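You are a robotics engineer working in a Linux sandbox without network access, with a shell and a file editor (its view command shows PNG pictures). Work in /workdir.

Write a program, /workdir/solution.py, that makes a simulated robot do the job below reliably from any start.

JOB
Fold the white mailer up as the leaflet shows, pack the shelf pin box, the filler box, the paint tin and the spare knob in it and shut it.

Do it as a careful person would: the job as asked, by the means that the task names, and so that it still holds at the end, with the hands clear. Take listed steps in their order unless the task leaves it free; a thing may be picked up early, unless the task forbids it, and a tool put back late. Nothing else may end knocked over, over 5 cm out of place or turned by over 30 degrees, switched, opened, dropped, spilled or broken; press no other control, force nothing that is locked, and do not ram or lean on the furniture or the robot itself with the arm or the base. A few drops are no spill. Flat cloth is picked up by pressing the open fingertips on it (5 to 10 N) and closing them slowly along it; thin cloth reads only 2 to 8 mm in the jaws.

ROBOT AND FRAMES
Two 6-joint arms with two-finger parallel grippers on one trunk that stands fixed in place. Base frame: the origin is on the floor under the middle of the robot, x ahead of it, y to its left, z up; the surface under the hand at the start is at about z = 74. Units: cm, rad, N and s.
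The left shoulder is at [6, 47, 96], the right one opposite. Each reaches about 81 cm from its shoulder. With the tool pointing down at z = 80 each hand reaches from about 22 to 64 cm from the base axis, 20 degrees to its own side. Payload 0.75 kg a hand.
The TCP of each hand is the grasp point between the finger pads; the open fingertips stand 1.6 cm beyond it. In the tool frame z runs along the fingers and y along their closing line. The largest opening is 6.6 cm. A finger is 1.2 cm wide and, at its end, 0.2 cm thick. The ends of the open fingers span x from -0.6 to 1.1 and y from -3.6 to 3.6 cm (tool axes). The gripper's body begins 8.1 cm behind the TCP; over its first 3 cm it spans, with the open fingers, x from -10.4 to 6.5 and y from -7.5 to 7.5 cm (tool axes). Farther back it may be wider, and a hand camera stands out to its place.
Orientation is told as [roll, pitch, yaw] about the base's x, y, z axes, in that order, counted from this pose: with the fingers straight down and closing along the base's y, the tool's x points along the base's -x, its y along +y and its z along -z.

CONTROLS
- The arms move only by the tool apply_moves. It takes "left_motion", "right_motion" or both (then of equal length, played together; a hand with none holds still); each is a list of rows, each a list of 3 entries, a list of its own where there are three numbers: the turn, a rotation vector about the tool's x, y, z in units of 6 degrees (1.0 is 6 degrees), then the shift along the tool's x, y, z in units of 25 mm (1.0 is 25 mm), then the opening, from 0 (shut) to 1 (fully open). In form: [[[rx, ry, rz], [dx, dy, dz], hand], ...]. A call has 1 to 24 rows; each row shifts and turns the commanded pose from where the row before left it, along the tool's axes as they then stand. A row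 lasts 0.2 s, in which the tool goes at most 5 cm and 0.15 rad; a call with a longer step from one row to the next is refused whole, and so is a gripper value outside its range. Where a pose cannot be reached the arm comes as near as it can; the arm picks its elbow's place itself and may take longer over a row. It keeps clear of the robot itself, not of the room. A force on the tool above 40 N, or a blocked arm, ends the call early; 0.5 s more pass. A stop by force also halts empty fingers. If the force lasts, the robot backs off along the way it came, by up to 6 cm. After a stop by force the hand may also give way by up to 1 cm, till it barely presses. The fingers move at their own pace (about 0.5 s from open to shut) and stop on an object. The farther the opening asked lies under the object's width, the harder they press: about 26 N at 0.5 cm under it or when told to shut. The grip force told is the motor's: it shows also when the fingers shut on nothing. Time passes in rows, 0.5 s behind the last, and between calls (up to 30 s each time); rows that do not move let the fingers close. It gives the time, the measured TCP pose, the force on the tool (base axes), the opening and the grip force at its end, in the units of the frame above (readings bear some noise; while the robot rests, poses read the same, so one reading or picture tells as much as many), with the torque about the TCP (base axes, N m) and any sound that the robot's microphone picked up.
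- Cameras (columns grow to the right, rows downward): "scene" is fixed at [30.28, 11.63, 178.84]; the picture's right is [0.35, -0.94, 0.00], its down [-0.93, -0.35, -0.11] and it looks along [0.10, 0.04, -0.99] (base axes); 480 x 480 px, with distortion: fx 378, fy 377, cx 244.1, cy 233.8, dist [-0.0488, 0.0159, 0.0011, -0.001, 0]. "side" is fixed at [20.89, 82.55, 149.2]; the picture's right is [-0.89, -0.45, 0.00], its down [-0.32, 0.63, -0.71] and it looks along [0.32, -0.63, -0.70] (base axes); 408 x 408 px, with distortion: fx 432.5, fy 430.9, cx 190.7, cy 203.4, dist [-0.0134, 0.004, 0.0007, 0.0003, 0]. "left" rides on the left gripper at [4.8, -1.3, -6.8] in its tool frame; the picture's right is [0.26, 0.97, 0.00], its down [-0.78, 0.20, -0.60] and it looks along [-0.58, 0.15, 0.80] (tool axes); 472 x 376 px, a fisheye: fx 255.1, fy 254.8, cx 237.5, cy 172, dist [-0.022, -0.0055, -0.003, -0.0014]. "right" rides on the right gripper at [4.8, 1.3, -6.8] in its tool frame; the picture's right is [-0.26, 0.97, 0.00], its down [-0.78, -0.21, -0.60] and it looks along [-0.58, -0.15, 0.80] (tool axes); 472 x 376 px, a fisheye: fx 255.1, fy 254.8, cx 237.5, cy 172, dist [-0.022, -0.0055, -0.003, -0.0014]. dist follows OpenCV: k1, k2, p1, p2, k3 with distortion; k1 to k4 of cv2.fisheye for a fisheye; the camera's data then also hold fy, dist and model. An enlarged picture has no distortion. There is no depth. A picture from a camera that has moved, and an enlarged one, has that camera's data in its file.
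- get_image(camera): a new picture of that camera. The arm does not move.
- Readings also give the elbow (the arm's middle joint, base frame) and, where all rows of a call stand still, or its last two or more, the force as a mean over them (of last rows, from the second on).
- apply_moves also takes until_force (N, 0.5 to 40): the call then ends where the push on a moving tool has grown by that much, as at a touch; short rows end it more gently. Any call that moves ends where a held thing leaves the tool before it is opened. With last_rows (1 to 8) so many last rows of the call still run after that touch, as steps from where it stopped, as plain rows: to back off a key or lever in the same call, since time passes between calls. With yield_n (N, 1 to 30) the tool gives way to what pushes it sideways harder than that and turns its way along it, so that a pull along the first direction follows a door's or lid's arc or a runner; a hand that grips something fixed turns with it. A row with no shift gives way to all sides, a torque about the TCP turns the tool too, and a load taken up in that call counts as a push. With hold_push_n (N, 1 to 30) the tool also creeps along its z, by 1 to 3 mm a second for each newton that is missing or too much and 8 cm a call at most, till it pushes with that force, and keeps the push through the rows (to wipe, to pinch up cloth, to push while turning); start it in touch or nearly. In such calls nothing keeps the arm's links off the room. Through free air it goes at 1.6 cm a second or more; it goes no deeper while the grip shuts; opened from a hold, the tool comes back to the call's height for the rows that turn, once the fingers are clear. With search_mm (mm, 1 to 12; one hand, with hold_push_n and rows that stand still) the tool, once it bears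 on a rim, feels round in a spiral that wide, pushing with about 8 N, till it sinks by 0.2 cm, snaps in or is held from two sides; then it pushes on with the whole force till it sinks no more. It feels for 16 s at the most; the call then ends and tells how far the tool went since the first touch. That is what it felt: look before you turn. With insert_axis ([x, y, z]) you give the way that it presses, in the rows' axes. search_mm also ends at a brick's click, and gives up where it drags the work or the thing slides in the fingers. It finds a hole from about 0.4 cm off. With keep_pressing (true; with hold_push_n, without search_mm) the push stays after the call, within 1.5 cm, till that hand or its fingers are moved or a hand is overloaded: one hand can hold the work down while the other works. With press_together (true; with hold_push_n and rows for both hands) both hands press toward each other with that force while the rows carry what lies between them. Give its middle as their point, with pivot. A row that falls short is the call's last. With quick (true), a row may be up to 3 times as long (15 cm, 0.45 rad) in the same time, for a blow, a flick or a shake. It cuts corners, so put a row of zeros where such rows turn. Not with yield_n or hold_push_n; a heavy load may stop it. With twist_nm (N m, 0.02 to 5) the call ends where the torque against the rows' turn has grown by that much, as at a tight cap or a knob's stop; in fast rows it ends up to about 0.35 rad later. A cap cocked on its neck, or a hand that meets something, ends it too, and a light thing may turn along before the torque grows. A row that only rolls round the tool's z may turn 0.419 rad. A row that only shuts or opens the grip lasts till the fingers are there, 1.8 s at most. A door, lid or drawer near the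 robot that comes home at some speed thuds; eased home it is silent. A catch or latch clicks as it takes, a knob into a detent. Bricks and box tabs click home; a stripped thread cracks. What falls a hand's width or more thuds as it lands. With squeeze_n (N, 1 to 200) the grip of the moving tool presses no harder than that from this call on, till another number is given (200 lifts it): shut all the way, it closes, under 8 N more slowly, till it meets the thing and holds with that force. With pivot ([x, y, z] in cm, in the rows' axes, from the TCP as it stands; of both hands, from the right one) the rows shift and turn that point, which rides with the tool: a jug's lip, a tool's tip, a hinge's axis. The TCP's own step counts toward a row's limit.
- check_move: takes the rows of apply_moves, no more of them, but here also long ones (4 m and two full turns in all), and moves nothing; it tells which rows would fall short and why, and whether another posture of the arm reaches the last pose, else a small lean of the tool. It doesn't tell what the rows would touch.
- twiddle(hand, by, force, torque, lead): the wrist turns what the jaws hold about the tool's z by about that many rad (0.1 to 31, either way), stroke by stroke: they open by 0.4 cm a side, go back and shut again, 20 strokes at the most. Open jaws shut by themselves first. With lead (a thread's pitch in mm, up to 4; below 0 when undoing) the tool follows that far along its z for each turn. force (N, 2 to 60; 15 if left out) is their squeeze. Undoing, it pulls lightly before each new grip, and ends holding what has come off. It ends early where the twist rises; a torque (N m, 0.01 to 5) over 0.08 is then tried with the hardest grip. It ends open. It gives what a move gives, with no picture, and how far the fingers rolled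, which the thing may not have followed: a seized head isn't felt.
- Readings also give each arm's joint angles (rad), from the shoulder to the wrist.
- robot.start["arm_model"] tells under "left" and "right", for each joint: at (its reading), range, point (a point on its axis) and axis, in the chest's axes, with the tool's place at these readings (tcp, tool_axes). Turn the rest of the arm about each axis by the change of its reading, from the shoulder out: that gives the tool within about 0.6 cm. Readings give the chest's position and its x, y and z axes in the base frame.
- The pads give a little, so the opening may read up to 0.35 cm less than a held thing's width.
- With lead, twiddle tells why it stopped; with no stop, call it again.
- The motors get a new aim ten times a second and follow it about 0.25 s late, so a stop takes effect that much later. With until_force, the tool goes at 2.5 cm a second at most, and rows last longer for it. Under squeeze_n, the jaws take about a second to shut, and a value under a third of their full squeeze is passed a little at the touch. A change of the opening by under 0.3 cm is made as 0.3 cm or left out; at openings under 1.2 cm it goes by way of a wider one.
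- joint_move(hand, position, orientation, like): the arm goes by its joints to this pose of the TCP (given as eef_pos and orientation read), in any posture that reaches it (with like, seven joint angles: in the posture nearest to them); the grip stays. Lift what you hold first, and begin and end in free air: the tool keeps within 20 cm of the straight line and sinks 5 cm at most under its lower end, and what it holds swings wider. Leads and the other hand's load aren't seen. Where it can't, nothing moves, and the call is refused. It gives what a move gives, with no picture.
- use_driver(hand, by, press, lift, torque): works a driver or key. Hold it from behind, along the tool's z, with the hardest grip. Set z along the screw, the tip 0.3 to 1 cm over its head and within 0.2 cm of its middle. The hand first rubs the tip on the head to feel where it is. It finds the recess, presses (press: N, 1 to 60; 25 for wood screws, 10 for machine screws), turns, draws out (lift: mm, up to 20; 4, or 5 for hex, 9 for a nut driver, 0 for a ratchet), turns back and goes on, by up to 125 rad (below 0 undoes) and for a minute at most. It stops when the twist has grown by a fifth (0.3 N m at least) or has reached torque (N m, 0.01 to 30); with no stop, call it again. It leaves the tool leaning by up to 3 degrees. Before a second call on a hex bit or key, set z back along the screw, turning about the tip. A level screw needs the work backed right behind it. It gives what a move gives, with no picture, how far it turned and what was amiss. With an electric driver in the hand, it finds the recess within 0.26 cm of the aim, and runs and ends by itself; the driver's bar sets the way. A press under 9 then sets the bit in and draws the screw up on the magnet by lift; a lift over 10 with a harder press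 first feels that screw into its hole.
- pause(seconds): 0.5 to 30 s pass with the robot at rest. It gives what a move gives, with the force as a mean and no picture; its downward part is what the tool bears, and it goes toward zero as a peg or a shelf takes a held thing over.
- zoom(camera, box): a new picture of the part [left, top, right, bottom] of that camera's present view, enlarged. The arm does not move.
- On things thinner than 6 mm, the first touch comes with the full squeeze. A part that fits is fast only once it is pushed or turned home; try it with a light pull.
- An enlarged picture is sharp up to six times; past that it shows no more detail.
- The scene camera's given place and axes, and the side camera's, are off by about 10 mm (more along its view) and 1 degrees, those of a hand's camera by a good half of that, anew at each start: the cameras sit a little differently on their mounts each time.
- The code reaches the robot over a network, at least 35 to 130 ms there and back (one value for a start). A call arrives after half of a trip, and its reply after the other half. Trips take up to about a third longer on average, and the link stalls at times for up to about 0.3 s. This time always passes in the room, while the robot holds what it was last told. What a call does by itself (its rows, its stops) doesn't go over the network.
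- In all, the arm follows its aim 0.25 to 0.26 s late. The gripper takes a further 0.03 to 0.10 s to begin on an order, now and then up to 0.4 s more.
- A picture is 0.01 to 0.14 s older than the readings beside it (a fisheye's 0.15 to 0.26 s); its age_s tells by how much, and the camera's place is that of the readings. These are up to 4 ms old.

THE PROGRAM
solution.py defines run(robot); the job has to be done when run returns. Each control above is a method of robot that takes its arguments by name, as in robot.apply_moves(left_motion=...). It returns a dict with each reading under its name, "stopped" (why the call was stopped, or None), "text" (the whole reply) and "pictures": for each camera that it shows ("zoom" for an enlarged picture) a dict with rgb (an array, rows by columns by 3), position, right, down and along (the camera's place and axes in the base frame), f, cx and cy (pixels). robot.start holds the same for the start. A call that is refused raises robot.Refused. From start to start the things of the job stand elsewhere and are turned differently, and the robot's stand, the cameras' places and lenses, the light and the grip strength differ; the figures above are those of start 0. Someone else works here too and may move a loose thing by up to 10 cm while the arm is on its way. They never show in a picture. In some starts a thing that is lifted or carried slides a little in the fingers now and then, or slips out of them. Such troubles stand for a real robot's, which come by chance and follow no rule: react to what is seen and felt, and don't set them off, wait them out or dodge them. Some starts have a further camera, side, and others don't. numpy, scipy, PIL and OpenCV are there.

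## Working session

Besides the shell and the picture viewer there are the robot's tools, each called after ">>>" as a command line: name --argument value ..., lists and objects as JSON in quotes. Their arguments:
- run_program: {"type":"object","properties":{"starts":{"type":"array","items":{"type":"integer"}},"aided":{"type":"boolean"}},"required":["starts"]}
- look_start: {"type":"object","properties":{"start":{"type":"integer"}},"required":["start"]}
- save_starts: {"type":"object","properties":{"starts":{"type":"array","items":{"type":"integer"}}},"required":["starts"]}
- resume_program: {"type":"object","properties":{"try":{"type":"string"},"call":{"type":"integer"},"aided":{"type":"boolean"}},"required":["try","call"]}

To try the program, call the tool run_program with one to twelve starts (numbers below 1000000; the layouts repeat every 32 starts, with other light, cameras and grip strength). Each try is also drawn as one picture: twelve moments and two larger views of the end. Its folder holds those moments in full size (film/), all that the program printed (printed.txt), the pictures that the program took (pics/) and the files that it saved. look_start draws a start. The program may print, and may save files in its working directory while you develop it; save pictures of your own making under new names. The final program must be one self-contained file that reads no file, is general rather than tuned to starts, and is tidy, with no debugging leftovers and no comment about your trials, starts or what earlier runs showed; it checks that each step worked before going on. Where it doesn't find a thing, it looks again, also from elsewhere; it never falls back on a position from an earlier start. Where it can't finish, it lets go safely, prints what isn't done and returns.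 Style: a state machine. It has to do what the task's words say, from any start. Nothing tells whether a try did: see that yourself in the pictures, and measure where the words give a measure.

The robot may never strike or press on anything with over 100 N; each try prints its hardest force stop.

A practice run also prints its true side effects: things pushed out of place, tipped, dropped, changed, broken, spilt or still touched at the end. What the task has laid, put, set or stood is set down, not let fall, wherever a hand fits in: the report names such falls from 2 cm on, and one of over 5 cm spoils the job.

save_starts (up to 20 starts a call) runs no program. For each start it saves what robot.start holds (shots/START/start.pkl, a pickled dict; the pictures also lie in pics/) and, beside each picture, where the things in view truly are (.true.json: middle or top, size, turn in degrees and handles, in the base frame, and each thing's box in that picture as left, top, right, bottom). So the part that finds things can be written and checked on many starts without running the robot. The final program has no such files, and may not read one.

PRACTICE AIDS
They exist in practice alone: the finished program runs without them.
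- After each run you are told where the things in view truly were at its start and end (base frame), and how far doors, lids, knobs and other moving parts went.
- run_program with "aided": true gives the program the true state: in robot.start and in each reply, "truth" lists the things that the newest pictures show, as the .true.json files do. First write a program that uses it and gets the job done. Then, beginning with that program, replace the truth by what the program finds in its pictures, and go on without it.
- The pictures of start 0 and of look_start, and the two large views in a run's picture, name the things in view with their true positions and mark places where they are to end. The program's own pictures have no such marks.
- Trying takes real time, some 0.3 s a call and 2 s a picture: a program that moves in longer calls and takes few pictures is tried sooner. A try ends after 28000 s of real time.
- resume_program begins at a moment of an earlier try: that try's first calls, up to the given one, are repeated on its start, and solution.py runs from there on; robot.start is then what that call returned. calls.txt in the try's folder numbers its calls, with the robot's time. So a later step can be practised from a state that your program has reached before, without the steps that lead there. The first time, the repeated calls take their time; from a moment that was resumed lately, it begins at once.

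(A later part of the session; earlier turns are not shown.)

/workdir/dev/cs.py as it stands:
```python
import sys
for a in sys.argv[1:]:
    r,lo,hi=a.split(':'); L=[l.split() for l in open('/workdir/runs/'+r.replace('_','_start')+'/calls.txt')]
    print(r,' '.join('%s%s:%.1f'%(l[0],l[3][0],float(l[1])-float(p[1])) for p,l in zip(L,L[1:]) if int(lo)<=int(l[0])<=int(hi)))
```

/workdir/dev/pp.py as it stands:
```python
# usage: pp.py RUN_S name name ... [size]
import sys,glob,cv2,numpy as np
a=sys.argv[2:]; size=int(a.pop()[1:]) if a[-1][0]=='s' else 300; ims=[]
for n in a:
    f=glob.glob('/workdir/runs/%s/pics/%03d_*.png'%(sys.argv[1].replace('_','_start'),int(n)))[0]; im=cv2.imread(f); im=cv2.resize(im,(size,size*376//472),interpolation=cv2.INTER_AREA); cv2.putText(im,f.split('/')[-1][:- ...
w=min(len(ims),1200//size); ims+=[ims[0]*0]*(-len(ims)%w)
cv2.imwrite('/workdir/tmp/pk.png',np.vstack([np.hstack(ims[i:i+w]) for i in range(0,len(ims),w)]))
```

View /workdir/runs/090_start118/film.png

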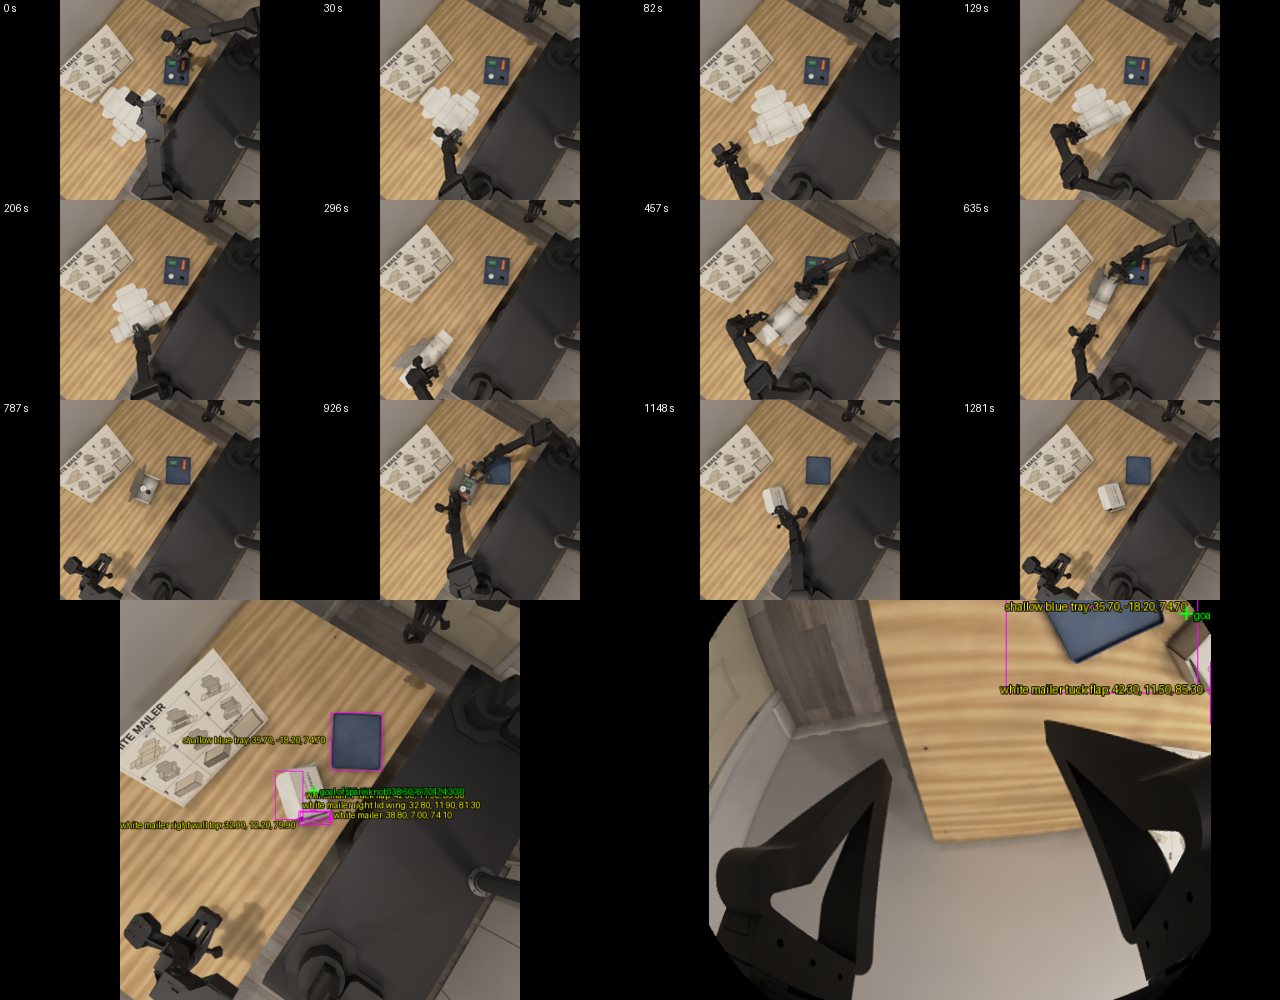

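```bash
cd /workdir && cat src/20_model.py src/78_lid.py src/80_job.py
```

```text
# ---------------------------------------------------------------- the mailer

HALF = .15


class Panel:
    """A piece of the blank, as it lies when flat: its crease, its cut edges and its outline."""

    def __init__(self, parent, crease, out, cuts, outline=None):
        self.parent = parent
        self.crease = np.array([*crease, HALF])
        self.out = np.array([*out, 0.])
        self.axis = np.cross(self.out, EZ)
        self.cuts = [np.array(c, float) for c in cuts]
        corners = np.vstack(self.cuts) if outline is None else np.array(outline)
        self.outline = cv2.convexHull(corners.astype(np.float32))[:, 0].astype(float)


def make_panels():
    def mirror(line, sx, sy):
        return [(sx * x, sy * y) for x, y in (line if sx * sy > 0 else line[::-1])]

    def oblong(x0, x1, y0, y1):
        return [(x0, y0), (x1, y0), (x1, y1), (x0, y1)]

    slot = [(7.97, 1.72), (7.97, 3.98), (8.43, 3.98), (8.43, 1.72), (7.97, 1.72)]
    notch = [(-1.08 * np.cos(t), -11.2 + 1.08 * np.sin(t)) for t in np.linspace(0, np.pi, 7)]
    tuck = [(7.31, 21.85), (7.27, 25.03), (6.96, 25.97), (6.12, 26.76), (5.04, 27.05)]
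    ear = [(8.6, 5.77), (13.16, 5.77), (13.53, 6.14), (13.54, 9.44), (11.05, 10.86), (8.6, 11.04)]
    wing = [(7.82, 11.57), (8.7, 11.77), (9.75, 12.38), (10.75, 13.31), (11.77, 14.61), (12.66, 16),
            (12.68, 19.42), (7.82, 21.13)]
    inner = [(20.99, 1.98), (21.28, 2.07), (21.28, 3.6), (20.99, 3.69), (20.99, 4.83), (15.31, 5.12)]
    panels = {
        'floor': Panel(None, (0, 0), (1, 0), [mirror(slot, a, b) for a in (1, -1) for b in (1, -1)],
                       oblong(-8.83, 8.83, -5.4, 5.4)),
        'front': Panel('floor', (0, -5.4), (0, -1), [[(-8.5, -11.2), *notch, (8.5, -11.2)]],
                       oblong(-8.5, 8.5, -11.2, -5.4)),
        'back': Panel('floor', (0, 5.4), (0, 1), [], oblong(-8.5, 8.5, 5.4, 11.2)),
        'lid': Panel('back', (0, 11.2), (0, 1), [], oblong(-7.75, 7.75, 11.2, 21.7)),
        'tuck': Panel('lid', (0, 21.7), (0, 1), [tuck + mirror(tuck, -1, 1)])}
    for s, n in ((1, 'R'), (-1, 'L')):
        panels['front ear ' + n] = Panel('front', (s * 8.49, -8), (s, 0), [mirror(ear, s, -1)])
        panels['back ear ' + n] = Panel('back', (s * 8.49, 8), (s, 0), [mirror(ear, s, 1)])
        panels['wing ' + n] = Panel('lid', (s * 7.75, 16), (s, 0), [mirror(wing, s, 1)])
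        panels['outer ' + n] = Panel('floor', (s * 8.83, 0), (s, 0),
                                     [mirror([(14.64, 5.55), (8.83, 5.55)], s, b) for b in (1, -1)])
        panels['top ' + n] = Panel('outer ' + n, (s * 14.64, 0), (s, 0), [], oblong(s * 14.64, s * 15.31, -5.15, 5.15))
        panels['inner ' + n] = Panel('top ' + n, (s * 15.31, 0), (s, 0), [mirror(mirror(inner, 1, -1) + inner, s, 1)])
    return panels


PANELS = make_panels()
NAMES = list(PANELS)
INDEX = {name: i for i, name in enumerate(NAMES)}
SIGN = {'R': 1, 'L': -1}
EARS = [name for name in NAMES if ' ear ' in name]
RAISED = 19.5    # a finger fits under a panel that stands this steep
OPPOSITE = {'R': 'L', 'L': 'R'}


def side_names(n):
    return ['outer ' + n, 'top ' + n, 'inner ' + n]


def closed_side(n):
    return {**dict.fromkeys(['front', 'back', 'front ear ' + n, 'back ear ' + n, 'outer ' + n], 89.5), 'top ' + n: 84, 'inner ' + n: 96}


def carried_by(name):
    """Which panels turn along when this one's crease is folded."""
    def hangs(n):
        return n == name or n is not None and hangs(PANELS[n].parent)
    return np.array([hangs(n) for n in NAMES])


CARRIED = np.array([carried_by(name) for name in NAMES])


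@functools.lru_cache(20000)
def folded(name, angle):
    return about(PANELS[name].crease, PANELS[name].axis * angle * DEG)


def placed(angles):
    """Each panel's move from the flat blank into the mailer's frame; angles in degrees by name."""
    moves = [np.eye(4)]
    for name in NAMES[1:]:
        moves.append(moves[INDEX[PANELS[name].parent]] @ folded(name, float(angles.get(name, 0))))
    return np.array(moves)


def moved(moves, points, owner):
    return np.einsum('nij,nj->ni', moves[owner, :3, :3], points) + moves[owner, :3, 3]


def within(outline, xy, margin=0.):
    edge = unit(np.roll(outline, -1, 0) - outline)
    return (edge[:, 0] * (xy[:, None, 1] - outline[:, 1]) - edge[:, 1] * (xy[:, None, 0] - outline[:, 0]) >= margin).all(1)


def along_lines(lines, step):
    """Points on lines of the flat blank, with the outward normals there."""
    points, normals = [], []
    for line in lines:
        for a, b in zip(line[:-1], line[1:]):
            length = np.linalg.norm(b - a)
            if length > .4:
                n = max(1, int(length / step))
                points += [[*(a + (k + .5) / n * (b - a)), HALF] for k in range(n)]
                normals += [[(b - a)[1] / length, (a - b)[0] / length, 0]] * n
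    return np.reshape(points, (-1, 3)), np.reshape(normals, (-1, 3))


def card_points(step):
    """Points all over the card, and the panel of each."""
    grid = np.stack(np.meshgrid(np.arange(-21, 21.1, step), np.arange(-11, 27, step)), -1).reshape(-1, 2)
    parts = [np.vstack([np.insert(grid[within(p.outline, grid, .3)], 2, HALF, 1), np.insert(p.outline, 2, HALF, 1),
                        along_lines([np.vstack([p.outline, p.outline[:1]])], step * .7)[0]]) for p in PANELS.values()]
    return np.vstack(parts), np.repeat(np.arange(len(parts)), [len(p) for p in parts])


CARD, CARD_OWNER = card_points(1.5)


def card(angles):
    return moved(placed(angles), CARD, CARD_OWNER)


def faces(angles):
    return [apply(move, np.insert(panel.outline, 2, HALF, 1)) for move, panel in zip(placed(angles), PANELS.values())]


def on_panel(name, tip, toward_wrist):
    """The hand's pose, on the flat blank, for a pinch of that panel by its faces."""
    return aimed([*tip, HALF], -np.array([*toward_wrist, 0.]), EZ)


def sprung_back(angle):
    """Where a crease comes to rest after it was held at this angle."""
    return max(0., min(angle - 16, .59 * angle))


# ---------------------------------------------------------------- the lid

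TUCKED = 68    # a lid that stays down so far has its tuck behind the front wall


class Closer(Packer):

    def tuck_strokes(self, angles):
        lid, tuck = angles['lid'], angles['tuck']
        grips = [on_panel('tuck', (slant / 16, 24.2), slanted(1, 1, slant)) for slant in (0, -15, 15, -30, 30)]
        return self.bend_strokes(angles, 'tuck', grips, ['lid', 'tuck'], [(lid, tuck), (-9, 109)], [(lid, 66)], (lid, 62), 5)

    def crease_strokes(self, angles, n):
        """Breaks a wing's stiff crease in a pinch, which also keeps the mailer from turning under the holding hand."""
        wing, sx = 'wing ' + n, SIGN[n]
        grips = [on_panel(wing, (sx * (11 - slant / 60), 17.2 + slant / 110), slanted(sx, 1, slant)) for slant in (0, 15, 30, 45)]
        return self.bend_strokes(angles, wing, grips, [wing], [(angles[wing],), (62,)], [(34,)], (33,), 4.5, holds=self.holds(angles, n))

    def wing_strokes(self, angles, n, top=161):
        """Pushes a wing round by its foot, where the lid gives least, until it lies almost on the lid."""
        wing, sx = 'wing ' + n, SIGN[n]
        path = through([wing, 'lid'], [(angles[wing], angles['lid']), (angles[wing] + 20, angles['lid'] + 5), (top, angles['lid'] - 5)], 9)
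        shapes, turned = [{**angles, **step} for step in path], np.array([step[wing] for step in path])
        ways = [(first, last, roll) for first, last in (((45, 30), (50, -35)), ((60, 20), (55, -25))) for roll in (-90, -45, 0, 45, 90)]
        return [push_stroke(wing, (sx * 11.5, 16), shapes, turning(first, last, roll, sx, turned / top),
                            max((turned < 80).sum() - 1, 0), rest={wing: sprung_back(top - 5), 'lid': angles['lid']},
                            holds=self.holds(angles, n))
                for first, last, roll in ways]

    def fork(self, shape):
        """The lean, the gap and the place of the front finger of a hand that has the lid and its tuck between its fingertips."""
        moves = placed(shape)
        front, back = apply(moves[INDEX['tuck']], [(0, 25, 0)])[0], apply(moves[INDEX['lid']], [(0, 17.9, 0)])[0]
        slope = np.arctan2(front[2] - back[2], back[1] - front[1])
        lean = min(slope, 25 * DEG)
        return lean, min(OPEN, np.linalg.norm(back - front) + slope - lean), front

    def shut_strokes(self, angles):
        """Curls the tuck in and brings it down behind the front wall; then the back finger alone presses the lid home."""
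        lid = angles['lid']
        path = through(['lid', 'tuck'], [(lid, angles['tuck']), (np.clip(lid, 12, 48), 100), (np.clip(lid, 22, 48), 124), (75, 124)], 4)
        shapes = [{**angles, **step} for step in path]
        steps = [self.fork(shape) for shape in shapes]
        press = [(75, steps[-1][0] / DEG, steps[-1][1]), (75, -12, 4.4), (75, -2, OPEN), (90, 0, OPEN)]
        if lid > TUCKED:
            shapes, steps, press = [], [], [(65, 0, OPEN), (90, 0, OPEN)]
        pauses = [3, len(steps) // 2, len(steps) - 4, len(steps) + 1] if steps else []
        for step in through(['lid', 'lean', 'gap'], press, 4)[1:]:
            shapes.append({**angles, 'lid': step['lid'], 'tuck': 90 + (90 - step['lid']) * .65})
            back = apply(placed(shapes[-1])[INDEX['lid']], [(0, 17.9, 0)])[0]
            steps.append((step['lean'] * DEG, step['gap'], back - spin(0, -step['lean'] * DEG)[:, 1] * step['gap']))
        strokes = []
        for aside, flip in itertools.product(np.array([0, -20, 20]) * DEG, (np.eye(4), FLIP)):
            poses = [pose(spin(0, -lean), front) @ pose(spin(1, aside) @ DOWN, (0, gap / 2, .5 * abs(aside))) @ flip for lean, gap, front in steps]
            strokes.append(Stroke([poses[0] @ shift(z=-4), *poses], [OPEN] + [step[1] for step in steps], [angles] + shapes,
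                                  ('lid', 'tuck', 'front'), pauses=pauses))
        return strokes

    def shut(self, stroke):
        """Tells whether the finger went all the way down with the lid, and the lid is seen to stay there."""
        arm = self.left
        self.reach(arm, stroke)
        self.undertake({'lid': 90, 'tuck': 88}, {'lid': 78, 'tuck': 99}, {'lid': 48, 'tuck': 58})
        for part in np.split(np.arange(len(stroke.poses)), stroke.pauses):
            arm.settle()
            self.trace(arm, stroke.poses[part], stroke.gaps[part], speed=.7, squeeze_n=8)
            self.note('shut %.0f/%.0f' % (stroke.shapes[part[-1]]['lid'], stroke.shapes[part[-1]]['tuck']))
        arm.follow([arm.aim] * 4, push=np.linspace(.25, 1, 4) * np.clip(26 - arm.force[2], 4, 18))
        self.note('pressed')
        home = self.box.hand(arm)[2, 3] < stroke.poses[-1, 2, 3] + .95
        arm.push = 0.
        arm.line(shift(z=8) @ arm.aimed_pose())
        self.check(arm, 6, hidden=['tuck'])
        return home and self.box.angles['lid'] > 85 and self.box.doubt['lid'] < 5

    def ridge_strokes(self, angles, n):
        """Sets the ends of the shut fingers down across the inner edge of a closed side's top."""
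        turns = [spin(0, along * DEG) @ spin(1, -SIGN[n] * inward * DEG) @ DOWN for along in (0, -20, 20) for inward in (8, 18, 30)]
        return [Stroke([shift(z=z) @ T for z in (5, 1, 0)], [OPEN, 0, 0], angles, ('lid', *side_names(n)))
                for R in turns for T in both_ways(pose(R, (SIGN[n] * 8.25, 0, 6.1)))]

    def press(self, stroke):
        arm = self.left
        self.reach(arm, stroke)
        self.trace(arm, stroke.poses[1:2], 0)
        arm.settle()
        self.trace(arm, stroke.poses[2:], push=13, speed=.3)
        self.note('ridge')
        arm.push = 0.
        self.trace(arm, stroke.poses[:1])


# ---------------------------------------------------------------- the job

class GiveUp(Exception):
    """A part of the job has been tried often enough."""


class Job(Closer):
    """The state machine. A state makes one stroke at a time, and names the next state once its part is seen to be done."""

    PARTS = {'prepare': 'getting ready', 'find': 'finding the mailer', 'stand_walls': 'standing the front and back walls up',
             'turn_ears': 'turning the ears in', 'close_sides': 'closing the sides', 'pack_things': 'packing the things',
             'fold_wings': "folding the lid's wings", 'fold_tuck': 'folding the tuck flap', 'shut_lid': 'shutting the lid',
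             'press_sides': 'pressing the sides home'}

    def __init__(self, robot):
        super().__init__(robot)
        self.state, self.upset = 'prepare', None
        self.tries = collections.Counter()
        self.folded = set()

    def attempt(self, what, most):
        self.tries[what] += 1
        if self.tries[what] > most:
            raise GiveUp('too many tries (%s)' % what)

    def unfolded(self, names, least, most_tries):
        """The first of these creases that has not yet been seen at the least angle; late tries are judged more mildly."""
        for name in names:
            late = self.tries[name] >= most_tries - 1
            if self.box.angles[name] > least - 6 * late and (late or self.box.doubt[name] < 7.5):
                self.folded.add(name)
            if name not in self.folded:
                self.attempt(name, most_tries)
                return name
        return None

    def sprung(self, names, least):
        """Those of the creases that are now under the least angle, and so have to be folded again."""
        sprung = {name for name in names if self.box.angles[name] < least}
        self.folded -= sprung
        return sprung

    def sides(self):
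        """The mailer's sides, that toward the left arm first."""
        return 'RL' if np.sin(self.box.spot[2]) > 0 else 'LR'

    # the states

    def prepare(self):
        for arm in self.arms.values():
            arm.calibrate()
        return 'find'

    def find(self):
        self.survey(np.array([46, 28]), 32 + 10 * self.setbacks, np.arange(-180, 180, 5) * DEG)
        return 'stand_walls'

    def stand_walls(self):
        angles, wall = self.box.angles, self.unfolded(['front', 'back'], 73, 13)
        if wall is None:
            return 'turn_ears'
        ears = [wall + ' ear ' + n for n in SIGN]
        ear = max(ears, key=angles.get)
        strokes = self.wall_strokes(angles, wall, ear[-1])
        if angles[wall] > 30:
            self.bend(self.choose(strokes))
        elif angles[ear] > RAISED and (self.handles(angles) or any(self.possible(self.fitting(strokes), self.box.frame, .08))):
            self.bend(self.choose(strokes, lambda: [self.wall_strokes({**angles, wall: 38, ear: 31}, wall, ear[-1])]))
        else:
            self.pry(self.best_pry(ears))
        return 'stand_walls'

    def turn_ears(self):
        angles = self.box.angles
        ear = self.unfolded([wall + ' ear ' + n for n in self.sides() for wall in ('back', 'front')], 73, 5)
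        if ear is None:
            return 'close_sides'
        n = ear[-1]

        def later():
            groups = [self.ear_strokes({**angles, ear: 88}, 'front', n)] if ear.startswith('back') else []
            if 'front ear ' + OPPOSITE[n] in self.folded:
                groups += [self.tilt_strokes({**angles, **dict.fromkeys(EARS, 88)}, side) for side in SIGN]
            return groups
        self.sweep(self.choose(self.ear_strokes(angles, PANELS[ear].parent, n), later))
        return 'turn_ears'

    def close_sides(self):
        angles = self.box.angles
        n = next((n for n in self.sides() if 'outer ' + n not in self.box.locked), None)
        if n is None:
            return 'pack_things'
        outer, top, inner = (angles[name] for name in side_names(n))
        if outer > 80 and top + inner > 150:
            self.box.lock(closed_side(n))
            return 'close_sides'
        if self.sprung(EARS, 62):
            return 'turn_ears'
        self.sprung(['outer ' + n], 15)
        flat = self.unfolded(['outer ' + n, 'outer ' + OPPOSITE[n]], 15, 5)
        if flat:
            self.bend(self.choose(self.tilt_strokes(angles, flat[-1]), lambda: [self.tilt_strokes(angles, OPPOSITE[flat[-1]])]), 0)
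        else:
            self.attempt('side ' + n, 5)
            self.roll(self.choose((self.reroll_strokes if top > 25 else self.roll_strokes)(angles, n)))
        return 'close_sides'

    def pack_things(self):
        item = next((item for item in self.items if not item.packed), None)
        if item is None:
            return 'fold_wings'
        self.attempt(item.name, 16)
        self.pack(item)
        return 'pack_things'

    def fold_wings(self):
        angles, wing = self.box.angles, self.unfolded(['wing ' + n for n in self.sides()], 88, 5)
        if wing is None:
            return 'fold_tuck'
        if angles[wing] < 15:
            self.bend(self.choose(self.crease_strokes(angles, wing[-1]), lambda: [self.wing_strokes({**angles, wing: 33}, wing[-1])]), 0)
            return 'fold_wings'
        ready = {**angles, wing: 95}
        last = 'wing ' + OPPOSITE[wing[-1]] in self.folded
        self.sweep(self.choose(self.wing_strokes(angles, wing[-1], 161 if angles[wing] < 70 else 170),
                               lambda: [self.tuck_strokes(ready), self.shut_strokes({**ready, 'tuck': 60})] if last else []))
        return 'fold_wings'

    def fold_tuck(self):
        angles = self.box.angles
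        if not self.unfolded(['tuck'], 42, 5):
            return 'shut_lid'
        shuts = self.shut_strokes({**angles, 'tuck': 60})
        self.choose(shuts, lambda: [self.tuck_strokes(angles)])    # a folded tuck leaves little room to drag the mailer by
        self.bend(self.choose(self.tuck_strokes(angles), lambda: [shuts], modest=True), 5)
        return 'fold_tuck'

    def shut_lid(self):
        if self.box.angles['lid'] < 30 and self.sprung(['wing L', 'wing R'], 76):
            return 'fold_wings'
        self.attempt('lid', 6)
        return 'press_sides' if self.shut(self.choose(self.shut_strokes(self.box.angles), modest=True)) else 'shut_lid'

    def press_sides(self):
        """A side whose tabs have clicked in may still stand a little proud of the lid."""
        n = next((n for n in self.sides() if 'top ' + n not in self.folded), None)
        if n is None:
            self.check(self.left, 6)
            return None if self.box.angles['lid'] > 83 else 'shut_lid'
        strokes = self.fitting(self.ridge_strokes(self.box.angles, n))
        stroke = next(self.possible(strokes, self.box.frame, .02), None)
        if stroke:
            self.press(stroke)
        self.folded.add('top ' + n)
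        return 'press_sides'

    # trouble

    def let_all_go(self):
        if self.carried:
            self.put_back()
        for arm in self.arms.values():
            if arm.reading[2, 3] < TABLE + 16 or arm.gripping:
                self.back_off(arm)

    def recover(self):
        """Frees the hands and finds the mailer and its folds anew, if need be with the scene camera."""
        box, was = self.box, self.box.spot.copy()
        self.let_all_go()
        if self.room is None or self.setbacks > 2:
            for arm in self.arms.values():
                self.park(arm)
        if self.room is not None:
            self.make_room(self.left)
            try:
                self.check(self.left, 18, 3, 10)
            except Trouble:
                self.park(self.left)
                self.survey(box.spot, 22, box.spot[2] + np.arange(-60, 61, 5) * DEG * min(self.setbacks, 3))
        self.sure = isinstance(self.upset, Unseen) and np.linalg.norm((box.spot - was) * [1, 1, 15]) < 1.2
        self.upset = None

    def step(self):
        try:
            if self.upset:
                self.recover()
            self.state = getattr(self, self.state)()
            self.setbacks, self.sure = 0, False
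        except GiveUp:
            raise
        except Exception as trouble:
            print('Trouble while %s: %s' % (self.PARTS[self.state], trouble))
            self.upset, self.setbacks = trouble, self.setbacks + 1
            self.attempt(self.PARTS[self.state], 9)

    def run(self):
        try:
            while self.state:
                self.step()
            print('The mailer is folded, packed and shut.')
        except GiveUp as why:
            parts = list(self.PARTS)
            print('Giving up after %s. Not done: %s.' % (why, '; '.join(self.PARTS[part] for part in parts[parts.index(self.state):])))
        for last_step in [self.let_all_go] * bool(self.state) + [lambda: self.make_room(self.right), lambda: self.make_room(self.left)]:
            try:
                last_step()
            except Exception as trouble:
                print('While drawing the hands back:', trouble)


def run(robot):
    Job(robot).run()
```

```bash
cd /workdir && cat dev/pc.py | head -30; python dev/pc.py 090_118 636 690 s300; python dev/cs.py 090_118:640:660
```

```text
# pictures by call number: pc.py RUN_S from to
import sys,glob,re,subprocess
d='/workdir/runs/'+sys.argv[1].replace('_','_start'); calls=[int(l.split()[0]) for l in open(d+'/calls.txt') if re.search('get_image|zoom',l)]
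pics=sorted(int(f.split('/')[-1].split('_')[0]) for f in glob.glob(d+'/pics/*.png') if '/000_' not in f)
L=[(c,p) for c,p in zip(calls,pics) if int(sys.argv[2])<=c<=int(sys.argv[3])]; print(L); subprocess.run(['python','/workdir/dev/pp.py',sys.argv[1]]+[str(p) for c,p in L]+sys.argv[4:])
[(636, 693), (640, 697), (643, 700), (646, 703), (651, 708), (655, 712), (658, 715), (664, 721), (667, 724), (671, 729), (673, 731), (675, 733), (677, 735), (679, 737), (681, 739), (683, 741), (687, 745)]
090_118 640g:0.1 641a:1.4 642a:2.1 643z:0.1 644a:1.0 645a:3.1 646z:0.1 647a:1.1 648a:0.7 649a:2.0 650a:2.2 651z:0.0 652a:1.0 653a:1.1 654a:1.8 655z:0.1 656a:1.5 657a:3.2 658z:0.1 659a:1.2 660j:0.8
```

View /workdir/tmp/pk.png

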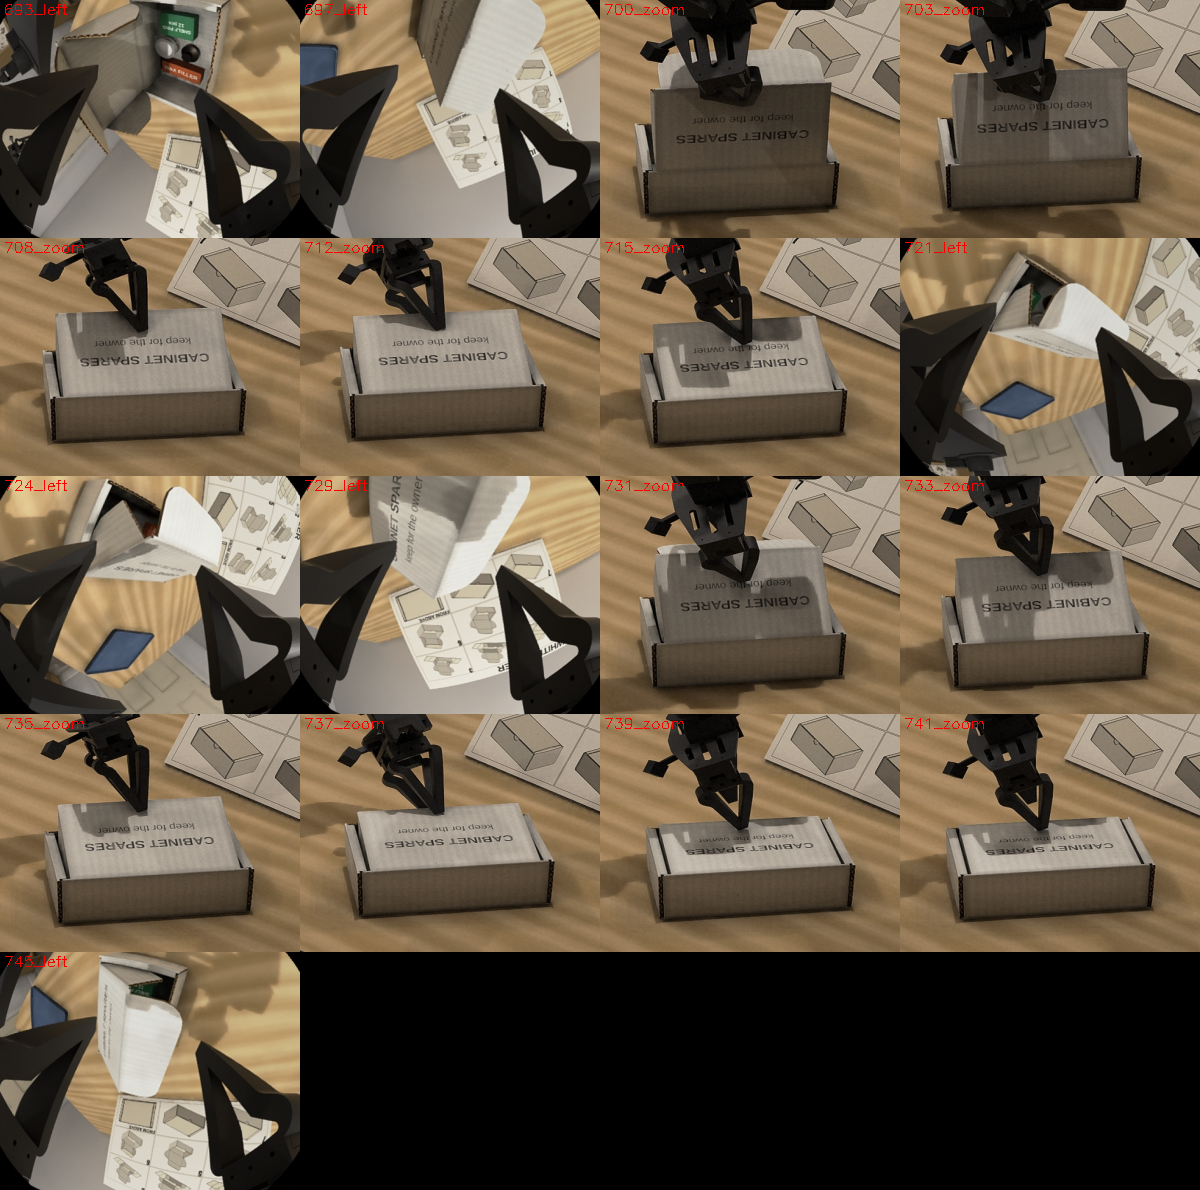

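```bash
cd /workdir && for f in runs/0[6-9]*/log.txt; do echo -n "$(echo $f | cut -d/ -f2) "; grep -E "^  shut " $f | head -5 | sed -E 's/.*shut ([-0-9]+)\/([0-9]+)@[0-9]+ gap ([0-9.]+) Fz ([-0-9]+).*\] [-0-9]+ (.*) wL.*/\1\/\2 g\3 F\4 \5 |/' | tr '\n' ' '; echo; done | grep "|" | tail -70
```

```text
063_start14 2/63 g6.59 F-0 L=3 T=66 | 18/114 g4.02 F2 L=15 T=114 | 56/124 g3.65 F4 L=61 T=120 | 75/124 g3.62 F6 L=75 T=110 | 75/100 g5.16 F-2 L=76 T=100 | 
063_start5 11/54 g6.58 F4 L=15 T=40 | 16/110 g4.42 F4 L=34 T=62 | 56/124 g3.58 F2 L=67 T=48 | 75/124 g3.58 F4 L=79 T=48 | 75/100 g5.14 F-2 L=75 T=40 | 
064_start12 1/65 g6.44 F0 L=3 T=63 | 18/114 g4.13 F3 L=16 T=109 | 56/124 g3.59 F5 L=58 T=121 | 75/124 g3.55 F5 L=74 T=115 | 75/100 g5.15 F-4 L=74 T=102 | 
064_start13 1/63 g6.59 F4 L=2 T=69 | 18/114 g4.22 F2 L=16 T=111 | 56/124 g3.57 F7 L=52 T=122 | 75/124 g3.55 F4 L=73 T=120 | 75/100 g5.19 F-2 L=75 T=101 | 
064_start15 2/72 g6.60 F4 L=3 T=68 | 19/117 g3.92 F1 L=16 T=109 | 56/124 g3.67 F3 L=50 T=119 | 75/124 g3.65 F4 L=72 T=117 | 75/100 g5.10 F-2 L=71 T=103 | 
064_start16 -1/63 g6.61 F-1 L=2 T=62 | 18/114 g4.17 F3 L=14 T=110 | 56/124 g3.72 F4 L=60 T=118 | 75/124 g3.70 F3 L=77 T=107 | 75/100 g5.12 F-4 L=76 T=100 | 
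064_start2 -1/64 g6.59 F4 L=2 T=65 | 18/114 g4.14 F1 L=19 T=106 | 56/124 g3.67 F3 L=60 T=110 | 75/124 g3.67 F4 L=78 T=102 | 75/100 g5.08 F-3 L=79 T=99 | 
064_start4 0/62 g6.60 F-0 L=2 T=66 | 18/114 g4.03 F1 L=16 T=116 | 56/124 g3.66 F4 L=58 T=121 | 75/124 g3.69 F4 L=77 T=118 | 75/100 g5.15 F-2 L=78 T=100 | 
064_start6 2/63 g6.58 F1 L=3 T=70 | 18/114 g4.17 F2 L=16 T=114 | 56/124 g3.53 F6 L=59 T=124 | 75/124 g3.64 F14 L=74 T=120 | 75/100 g5.11 F-3 L=79 T=99 | 
064_start7 0/62 g6.40 F-0 L=3 T=64 | 18/114 g4.04 F4 L=19 T=108 | 56/124 g3.58 F1 L=62 T=116 | 75/124 g3.52 F4 L=74 T=102 | 75/100 g5.14 F-6 L=78 T=99 | 
064_start9 -1/65 g6.44 F-1 L=2 T=68 | 18/114 g4.03 F3 L=16 T=113 | 56/124 g3.56 F5 L=60 T=118 | 75/124 g3.53 F6 L=80 T=113 | 75/100 g5.08 F-3 L=80 T=98 | 
065_start18 -1/67 g6.60 F4 L=3 T=75 | 18/114 g4.14 F-2 L=15 T=113 | 56/124 g3.70 F4 L=57 T=118 | 75/124 g3.69 F4 L=78 T=116 | 90/90 g6.60 F11 L=91 T=88 | 
065_start19 1/63 g6.34 F5 L=3 T=71 | 16/110 g4.16 F7 L=15 T=110 | 56/124 g3.56 F4 L=55 T=121 | 75/124 g3.56 F4 L=74 T=119 | 90/90 g6.60 F6 L=89 T=90 | 
065_start22 0/65 g6.60 F4 T=64 | 18/114 g4.34 F1 L=17 T=107 | 56/124 g3.69 F6 L=51 T=130 | 75/124 g3.69 F5 L=73 T=130 | 90/90 g6.60 F11 L=91 T=88 | 
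065_start23 2/64 g6.60 F-1 L=2 T=67 | 16/110 g4.37 F4 L=15 T=108 | 56/124 g3.68 F6 L=57 T=123 | 75/124 g3.68 F4 L=76 T=122 | 90/90 g6.60 F6 L=89 T=90 | 
065_start24 -1/66 g6.59 F2 L=2 T=70 | 18/114 g4.16 F1 L=15 T=113 | 56/124 g3.60 F5 L=58 T=122 | 75/124 g3.53 F7 L=77 T=118 | 90/90 g6.59 F10 L=91 T=88 | 
065_start25 -0/63 g6.58 F0 L=2 T=67 | 16/110 g4.21 F4 L=13 T=101 | 56/124 g3.61 F4 L=55 T=114 | 75/124 g3.47 F9 L=75 T=101 | 90/90 g6.60 F11 L=91 T=88 | 
065_start26 1/65 g6.59 F4 L=2 T=64 | 18/114 g4.20 F-0 L=16 T=111 | 56/124 g3.63 F4 L=48 T=118 | 75/124 g3.74 F4 L=73 T=114 | 90/90 g6.59 F6 L=89 T=91 | 
065_start28 -0/65 g6.59 F3 L=2 T=71 | 18/114 g4.02 F-3 L=14 T=109 | 56/124 g3.56 F3 L=53 T=120 | 75/124 g3.49 F9 L=74 T=117 | 90/90 g6.59 F11 L=91 T=88 | 
065_start29 0/64 g6.37 F4 L=2 T=66 | 18/114 g4.19 F1 L=17 T=110 | 56/124 g3.69 F3 L=60 T=118 | 75/124 g3.63 F6 L=78 T=114 | 90/90 g6.60 F13 L=91 T=88 | 
065_start30 -1/64 g6.55 F3 L=2 T=67 | 18/114 g4.14 F1 L=17 T=113 | 56/124 g3.53 F4 L=62 T=122 | 75/124 g3.53 F4 L=80 T=119 | 90/90 g6.59 F12 L=91 T=88 | 
067_start36 -1/66 g6.56 F4 L=3 T=69 | 18/114 g4.02 F0 L=16 T=117 | 56/124 g3.62 F3 L=59 T=123 | 75/124 g3.56 F6 L=78 T=122 | 90/90 g6.59 F12 L=91 T=88 | 
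067_start42 1/62 g6.40 F-1 T=64 | 16/110 g4.29 F5 L=14 T=110 | 56/124 g3.63 F7 L=60 T=131 | 75/124 g3.63 F17 L=75 T=129 | 90/90 g6.59 F20 L=91 T=88 | 
067_start43 2/73 g6.60 F2 L=3 T=66 | 19/117 g3.90 F0 L=13 T=117 | 56/124 g3.72 F4 L=55 T=120 | 75/124 g3.69 F5 L=74 T=119 | 90/90 g6.60 F6 L=91 T=88 | 
067_start44 -1/65 g6.59 F1 L=2 T=64 | 18/114 g4.14 F1 L=17 T=112 | 56/124 g3.53 F3 L=61 T=121 | 75/124 g3.49 F5 L=78 T=118 | 90/90 g6.59 F13 L=91 T=88 | 
067_start45 -0/63 g6.36 F4 L=2 T=65 | 16/110 g4.22 F9 L=15 T=104 | 56/124 g3.54 F5 L=58 T=127 | 75/124 g3.67 F11 L=74 T=125 | 90/90 g6.60 F13 L=91 T=88 | 
067_start46 2/63 g6.59 F-0 L=3 T=68 | 16/110 g4.22 F1 L=13 T=107 | 56/124 g3.65 F5 L=54 T=116 | 75/124 g3.58 F4 L=77 T=107 | 90/90 g6.59 F8 L=91 T=88 | 
067_start47 1/63 g6.60 F4 L=2 T=65 | 16/110 g4.37 F8 L=14 T=108 | 56/124 g3.61 F4 L=48 T=128 | 75/124 g3.56 F5 L=74 T=126 | 90/90 g6.60 F5 L=91 T=88 | 
067_start48 3/60 g6.60 F4 L=5 T=62 | 16/110 g4.20 F8 L=17 T=103 | 56/124 g3.56 F3 L=59 T=120 | 75/124 g3.52 F3 L=76 T=117 | 90/90 g6.60 F5 L=90 T=89 | 
067_start49 0/65 g6.58 F0 L=2 T=66 | 18/114 g4.25 F4 L=17 T=105 | 56/124 g3.75 F6 L=67 T=117 | 75/124 g3.62 F6 L=79 T=99 | 90/90 g6.58 F8 L=91 T=88 | 
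067_start50 1/63 g6.60 F-0 L=2 T=73 | 16/110 g4.21 F0 L=15 T=108 | 56/124 g3.52 F4 L=56 T=118 | 75/124 g3.66 F12 L=75 T=113 | 90/90 g6.60 F14 L=91 T=88 | 
067_start53 -0/62 g6.59 F2 L=3 T=72 | 16/110 g4.25 F2 L=15 T=108 | 56/124 g3.63 F4 L=55 T=114 | 75/124 g3.55 F5 L=79 T=99 | 90/90 g6.59 F9 L=91 T=88 | 
067_start63 1/64 g6.41 F-0 L=2 T=71 | 18/114 g4.06 F2 L=16 T=115 | 56/124 g3.70 F6 L=60 T=121 | 75/124 g3.64 F2 L=74 T=106 | 90/90 g6.58 F8 L=88 T=91 | 
090_start105 1/65 g6.59 F0 L=3 T=70 | 18/114 g4.15 F2 L=12 T=113 | 56/124 g3.59 F4 L=53 T=120 | 75/124 g3.56 F5 L=79 T=110 | 90/90 g6.59 F9 L=91 T=88 | 
090_start108 -2/71 g6.36 F-1 L=2 T=65 | 18/114 g4.17 F2 L=18 T=99 | 56/124 g3.75 F5 L=59 T=106 | 75/124 g3.50 F-2 L=73 T=102 | 90/90 g6.58 F5 L=80 T=99 | 
090_start112 -0/64 g6.61 F3 T=60 | 18/114 g4.03 F-0 L=15 T=110 | 56/124 g3.61 F4 L=58 T=120 | 75/124 g3.57 F4 L=74 T=117 | 90/90 g6.61 F5 L=88 T=91 | 
090_start113 -1/66 g6.60 F-0 L=3 T=71 | 18/114 g4.20 F3 L=16 T=104 | 56/124 g3.60 F6 L=53 T=118 | 75/124 g3.52 F7 L=77 T=112 | 90/90 g6.60 F7 L=91 T=88 | 
090_start114 -0/65 g6.36 F4 L=2 T=67 | 18/114 g4.22 F1 L=18 T=106 | 56/124 g3.50 F3 L=57 T=121 | 75/124 g3.47 F5 L=76 T=121 | 90/90 g6.60 F11 L=91 T=88 | 
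090_start115 -0/64 g6.57 F0 L=3 T=63 | 18/114 g4.12 F1 L=16 T=109 | 56/124 g3.53 F4 L=57 T=118 | 75/124 g3.50 F4 L=76 T=115 | 90/90 g6.60 F6 L=90 T=90 | 
090_start117 -1/63 g6.59 F1 L=2 T=68 | 16/110 g4.35 F6 L=13 T=109 | 56/124 g3.73 F4 L=55 T=125 | 75/124 g3.65 F9 L=73 T=125 | 90/90 g6.59 F7 L=91 T=88 | 
090_start118 -0/64 g6.41 F2 L=2 T=68 | 18/114 g4.18 F1 L=17 T=106 | 56/124 g3.60 F3 L=51 T=110 | 75/124 g4.41 F20 L=60 T=106 | 42/68 g6.29 F-2 L=41 T=64 | 
090_start119 1/64 g6.60 F4 L=2 T=65 | 16/110 g4.36 F7 L=14 T=105 | 56/124 g3.63 F4 L=49 T=118 | 75/124 g3.63 F4 L=75 T=113 | 90/90 g6.60 F6 L=89 T=91 | 
090_start120 2/61 g6.59 F4 L=3 T=65 | 16/110 g4.26 F7 L=14 T=107 | 56/124 g3.81 F4 L=58 T=116 | 75/124 g3.60 F2 L=76 T=100 | 90/90 g6.59 F6 L=89 T=90 | 
090_start84 0/62 g6.60 F4 L=2 T=70 | 16/110 g4.29 F1 L=13 T=115 | 56/124 g3.63 F5 L=48 T=126 | 75/124 g3.60 F7 L=78 T=126 | 90/90 g6.60 F15 L=91 T=88 | 
090_start95 0/64 g6.60 F3 L=2 T=66 | 18/114 g4.17 F-0 L=16 T=108 | 56/124 g3.60 F4 L=50 T=116 | 75/124 g3.61 F4 L=77 T=110 | 90/90 g6.60 F6 L=91 T=88 | 
```

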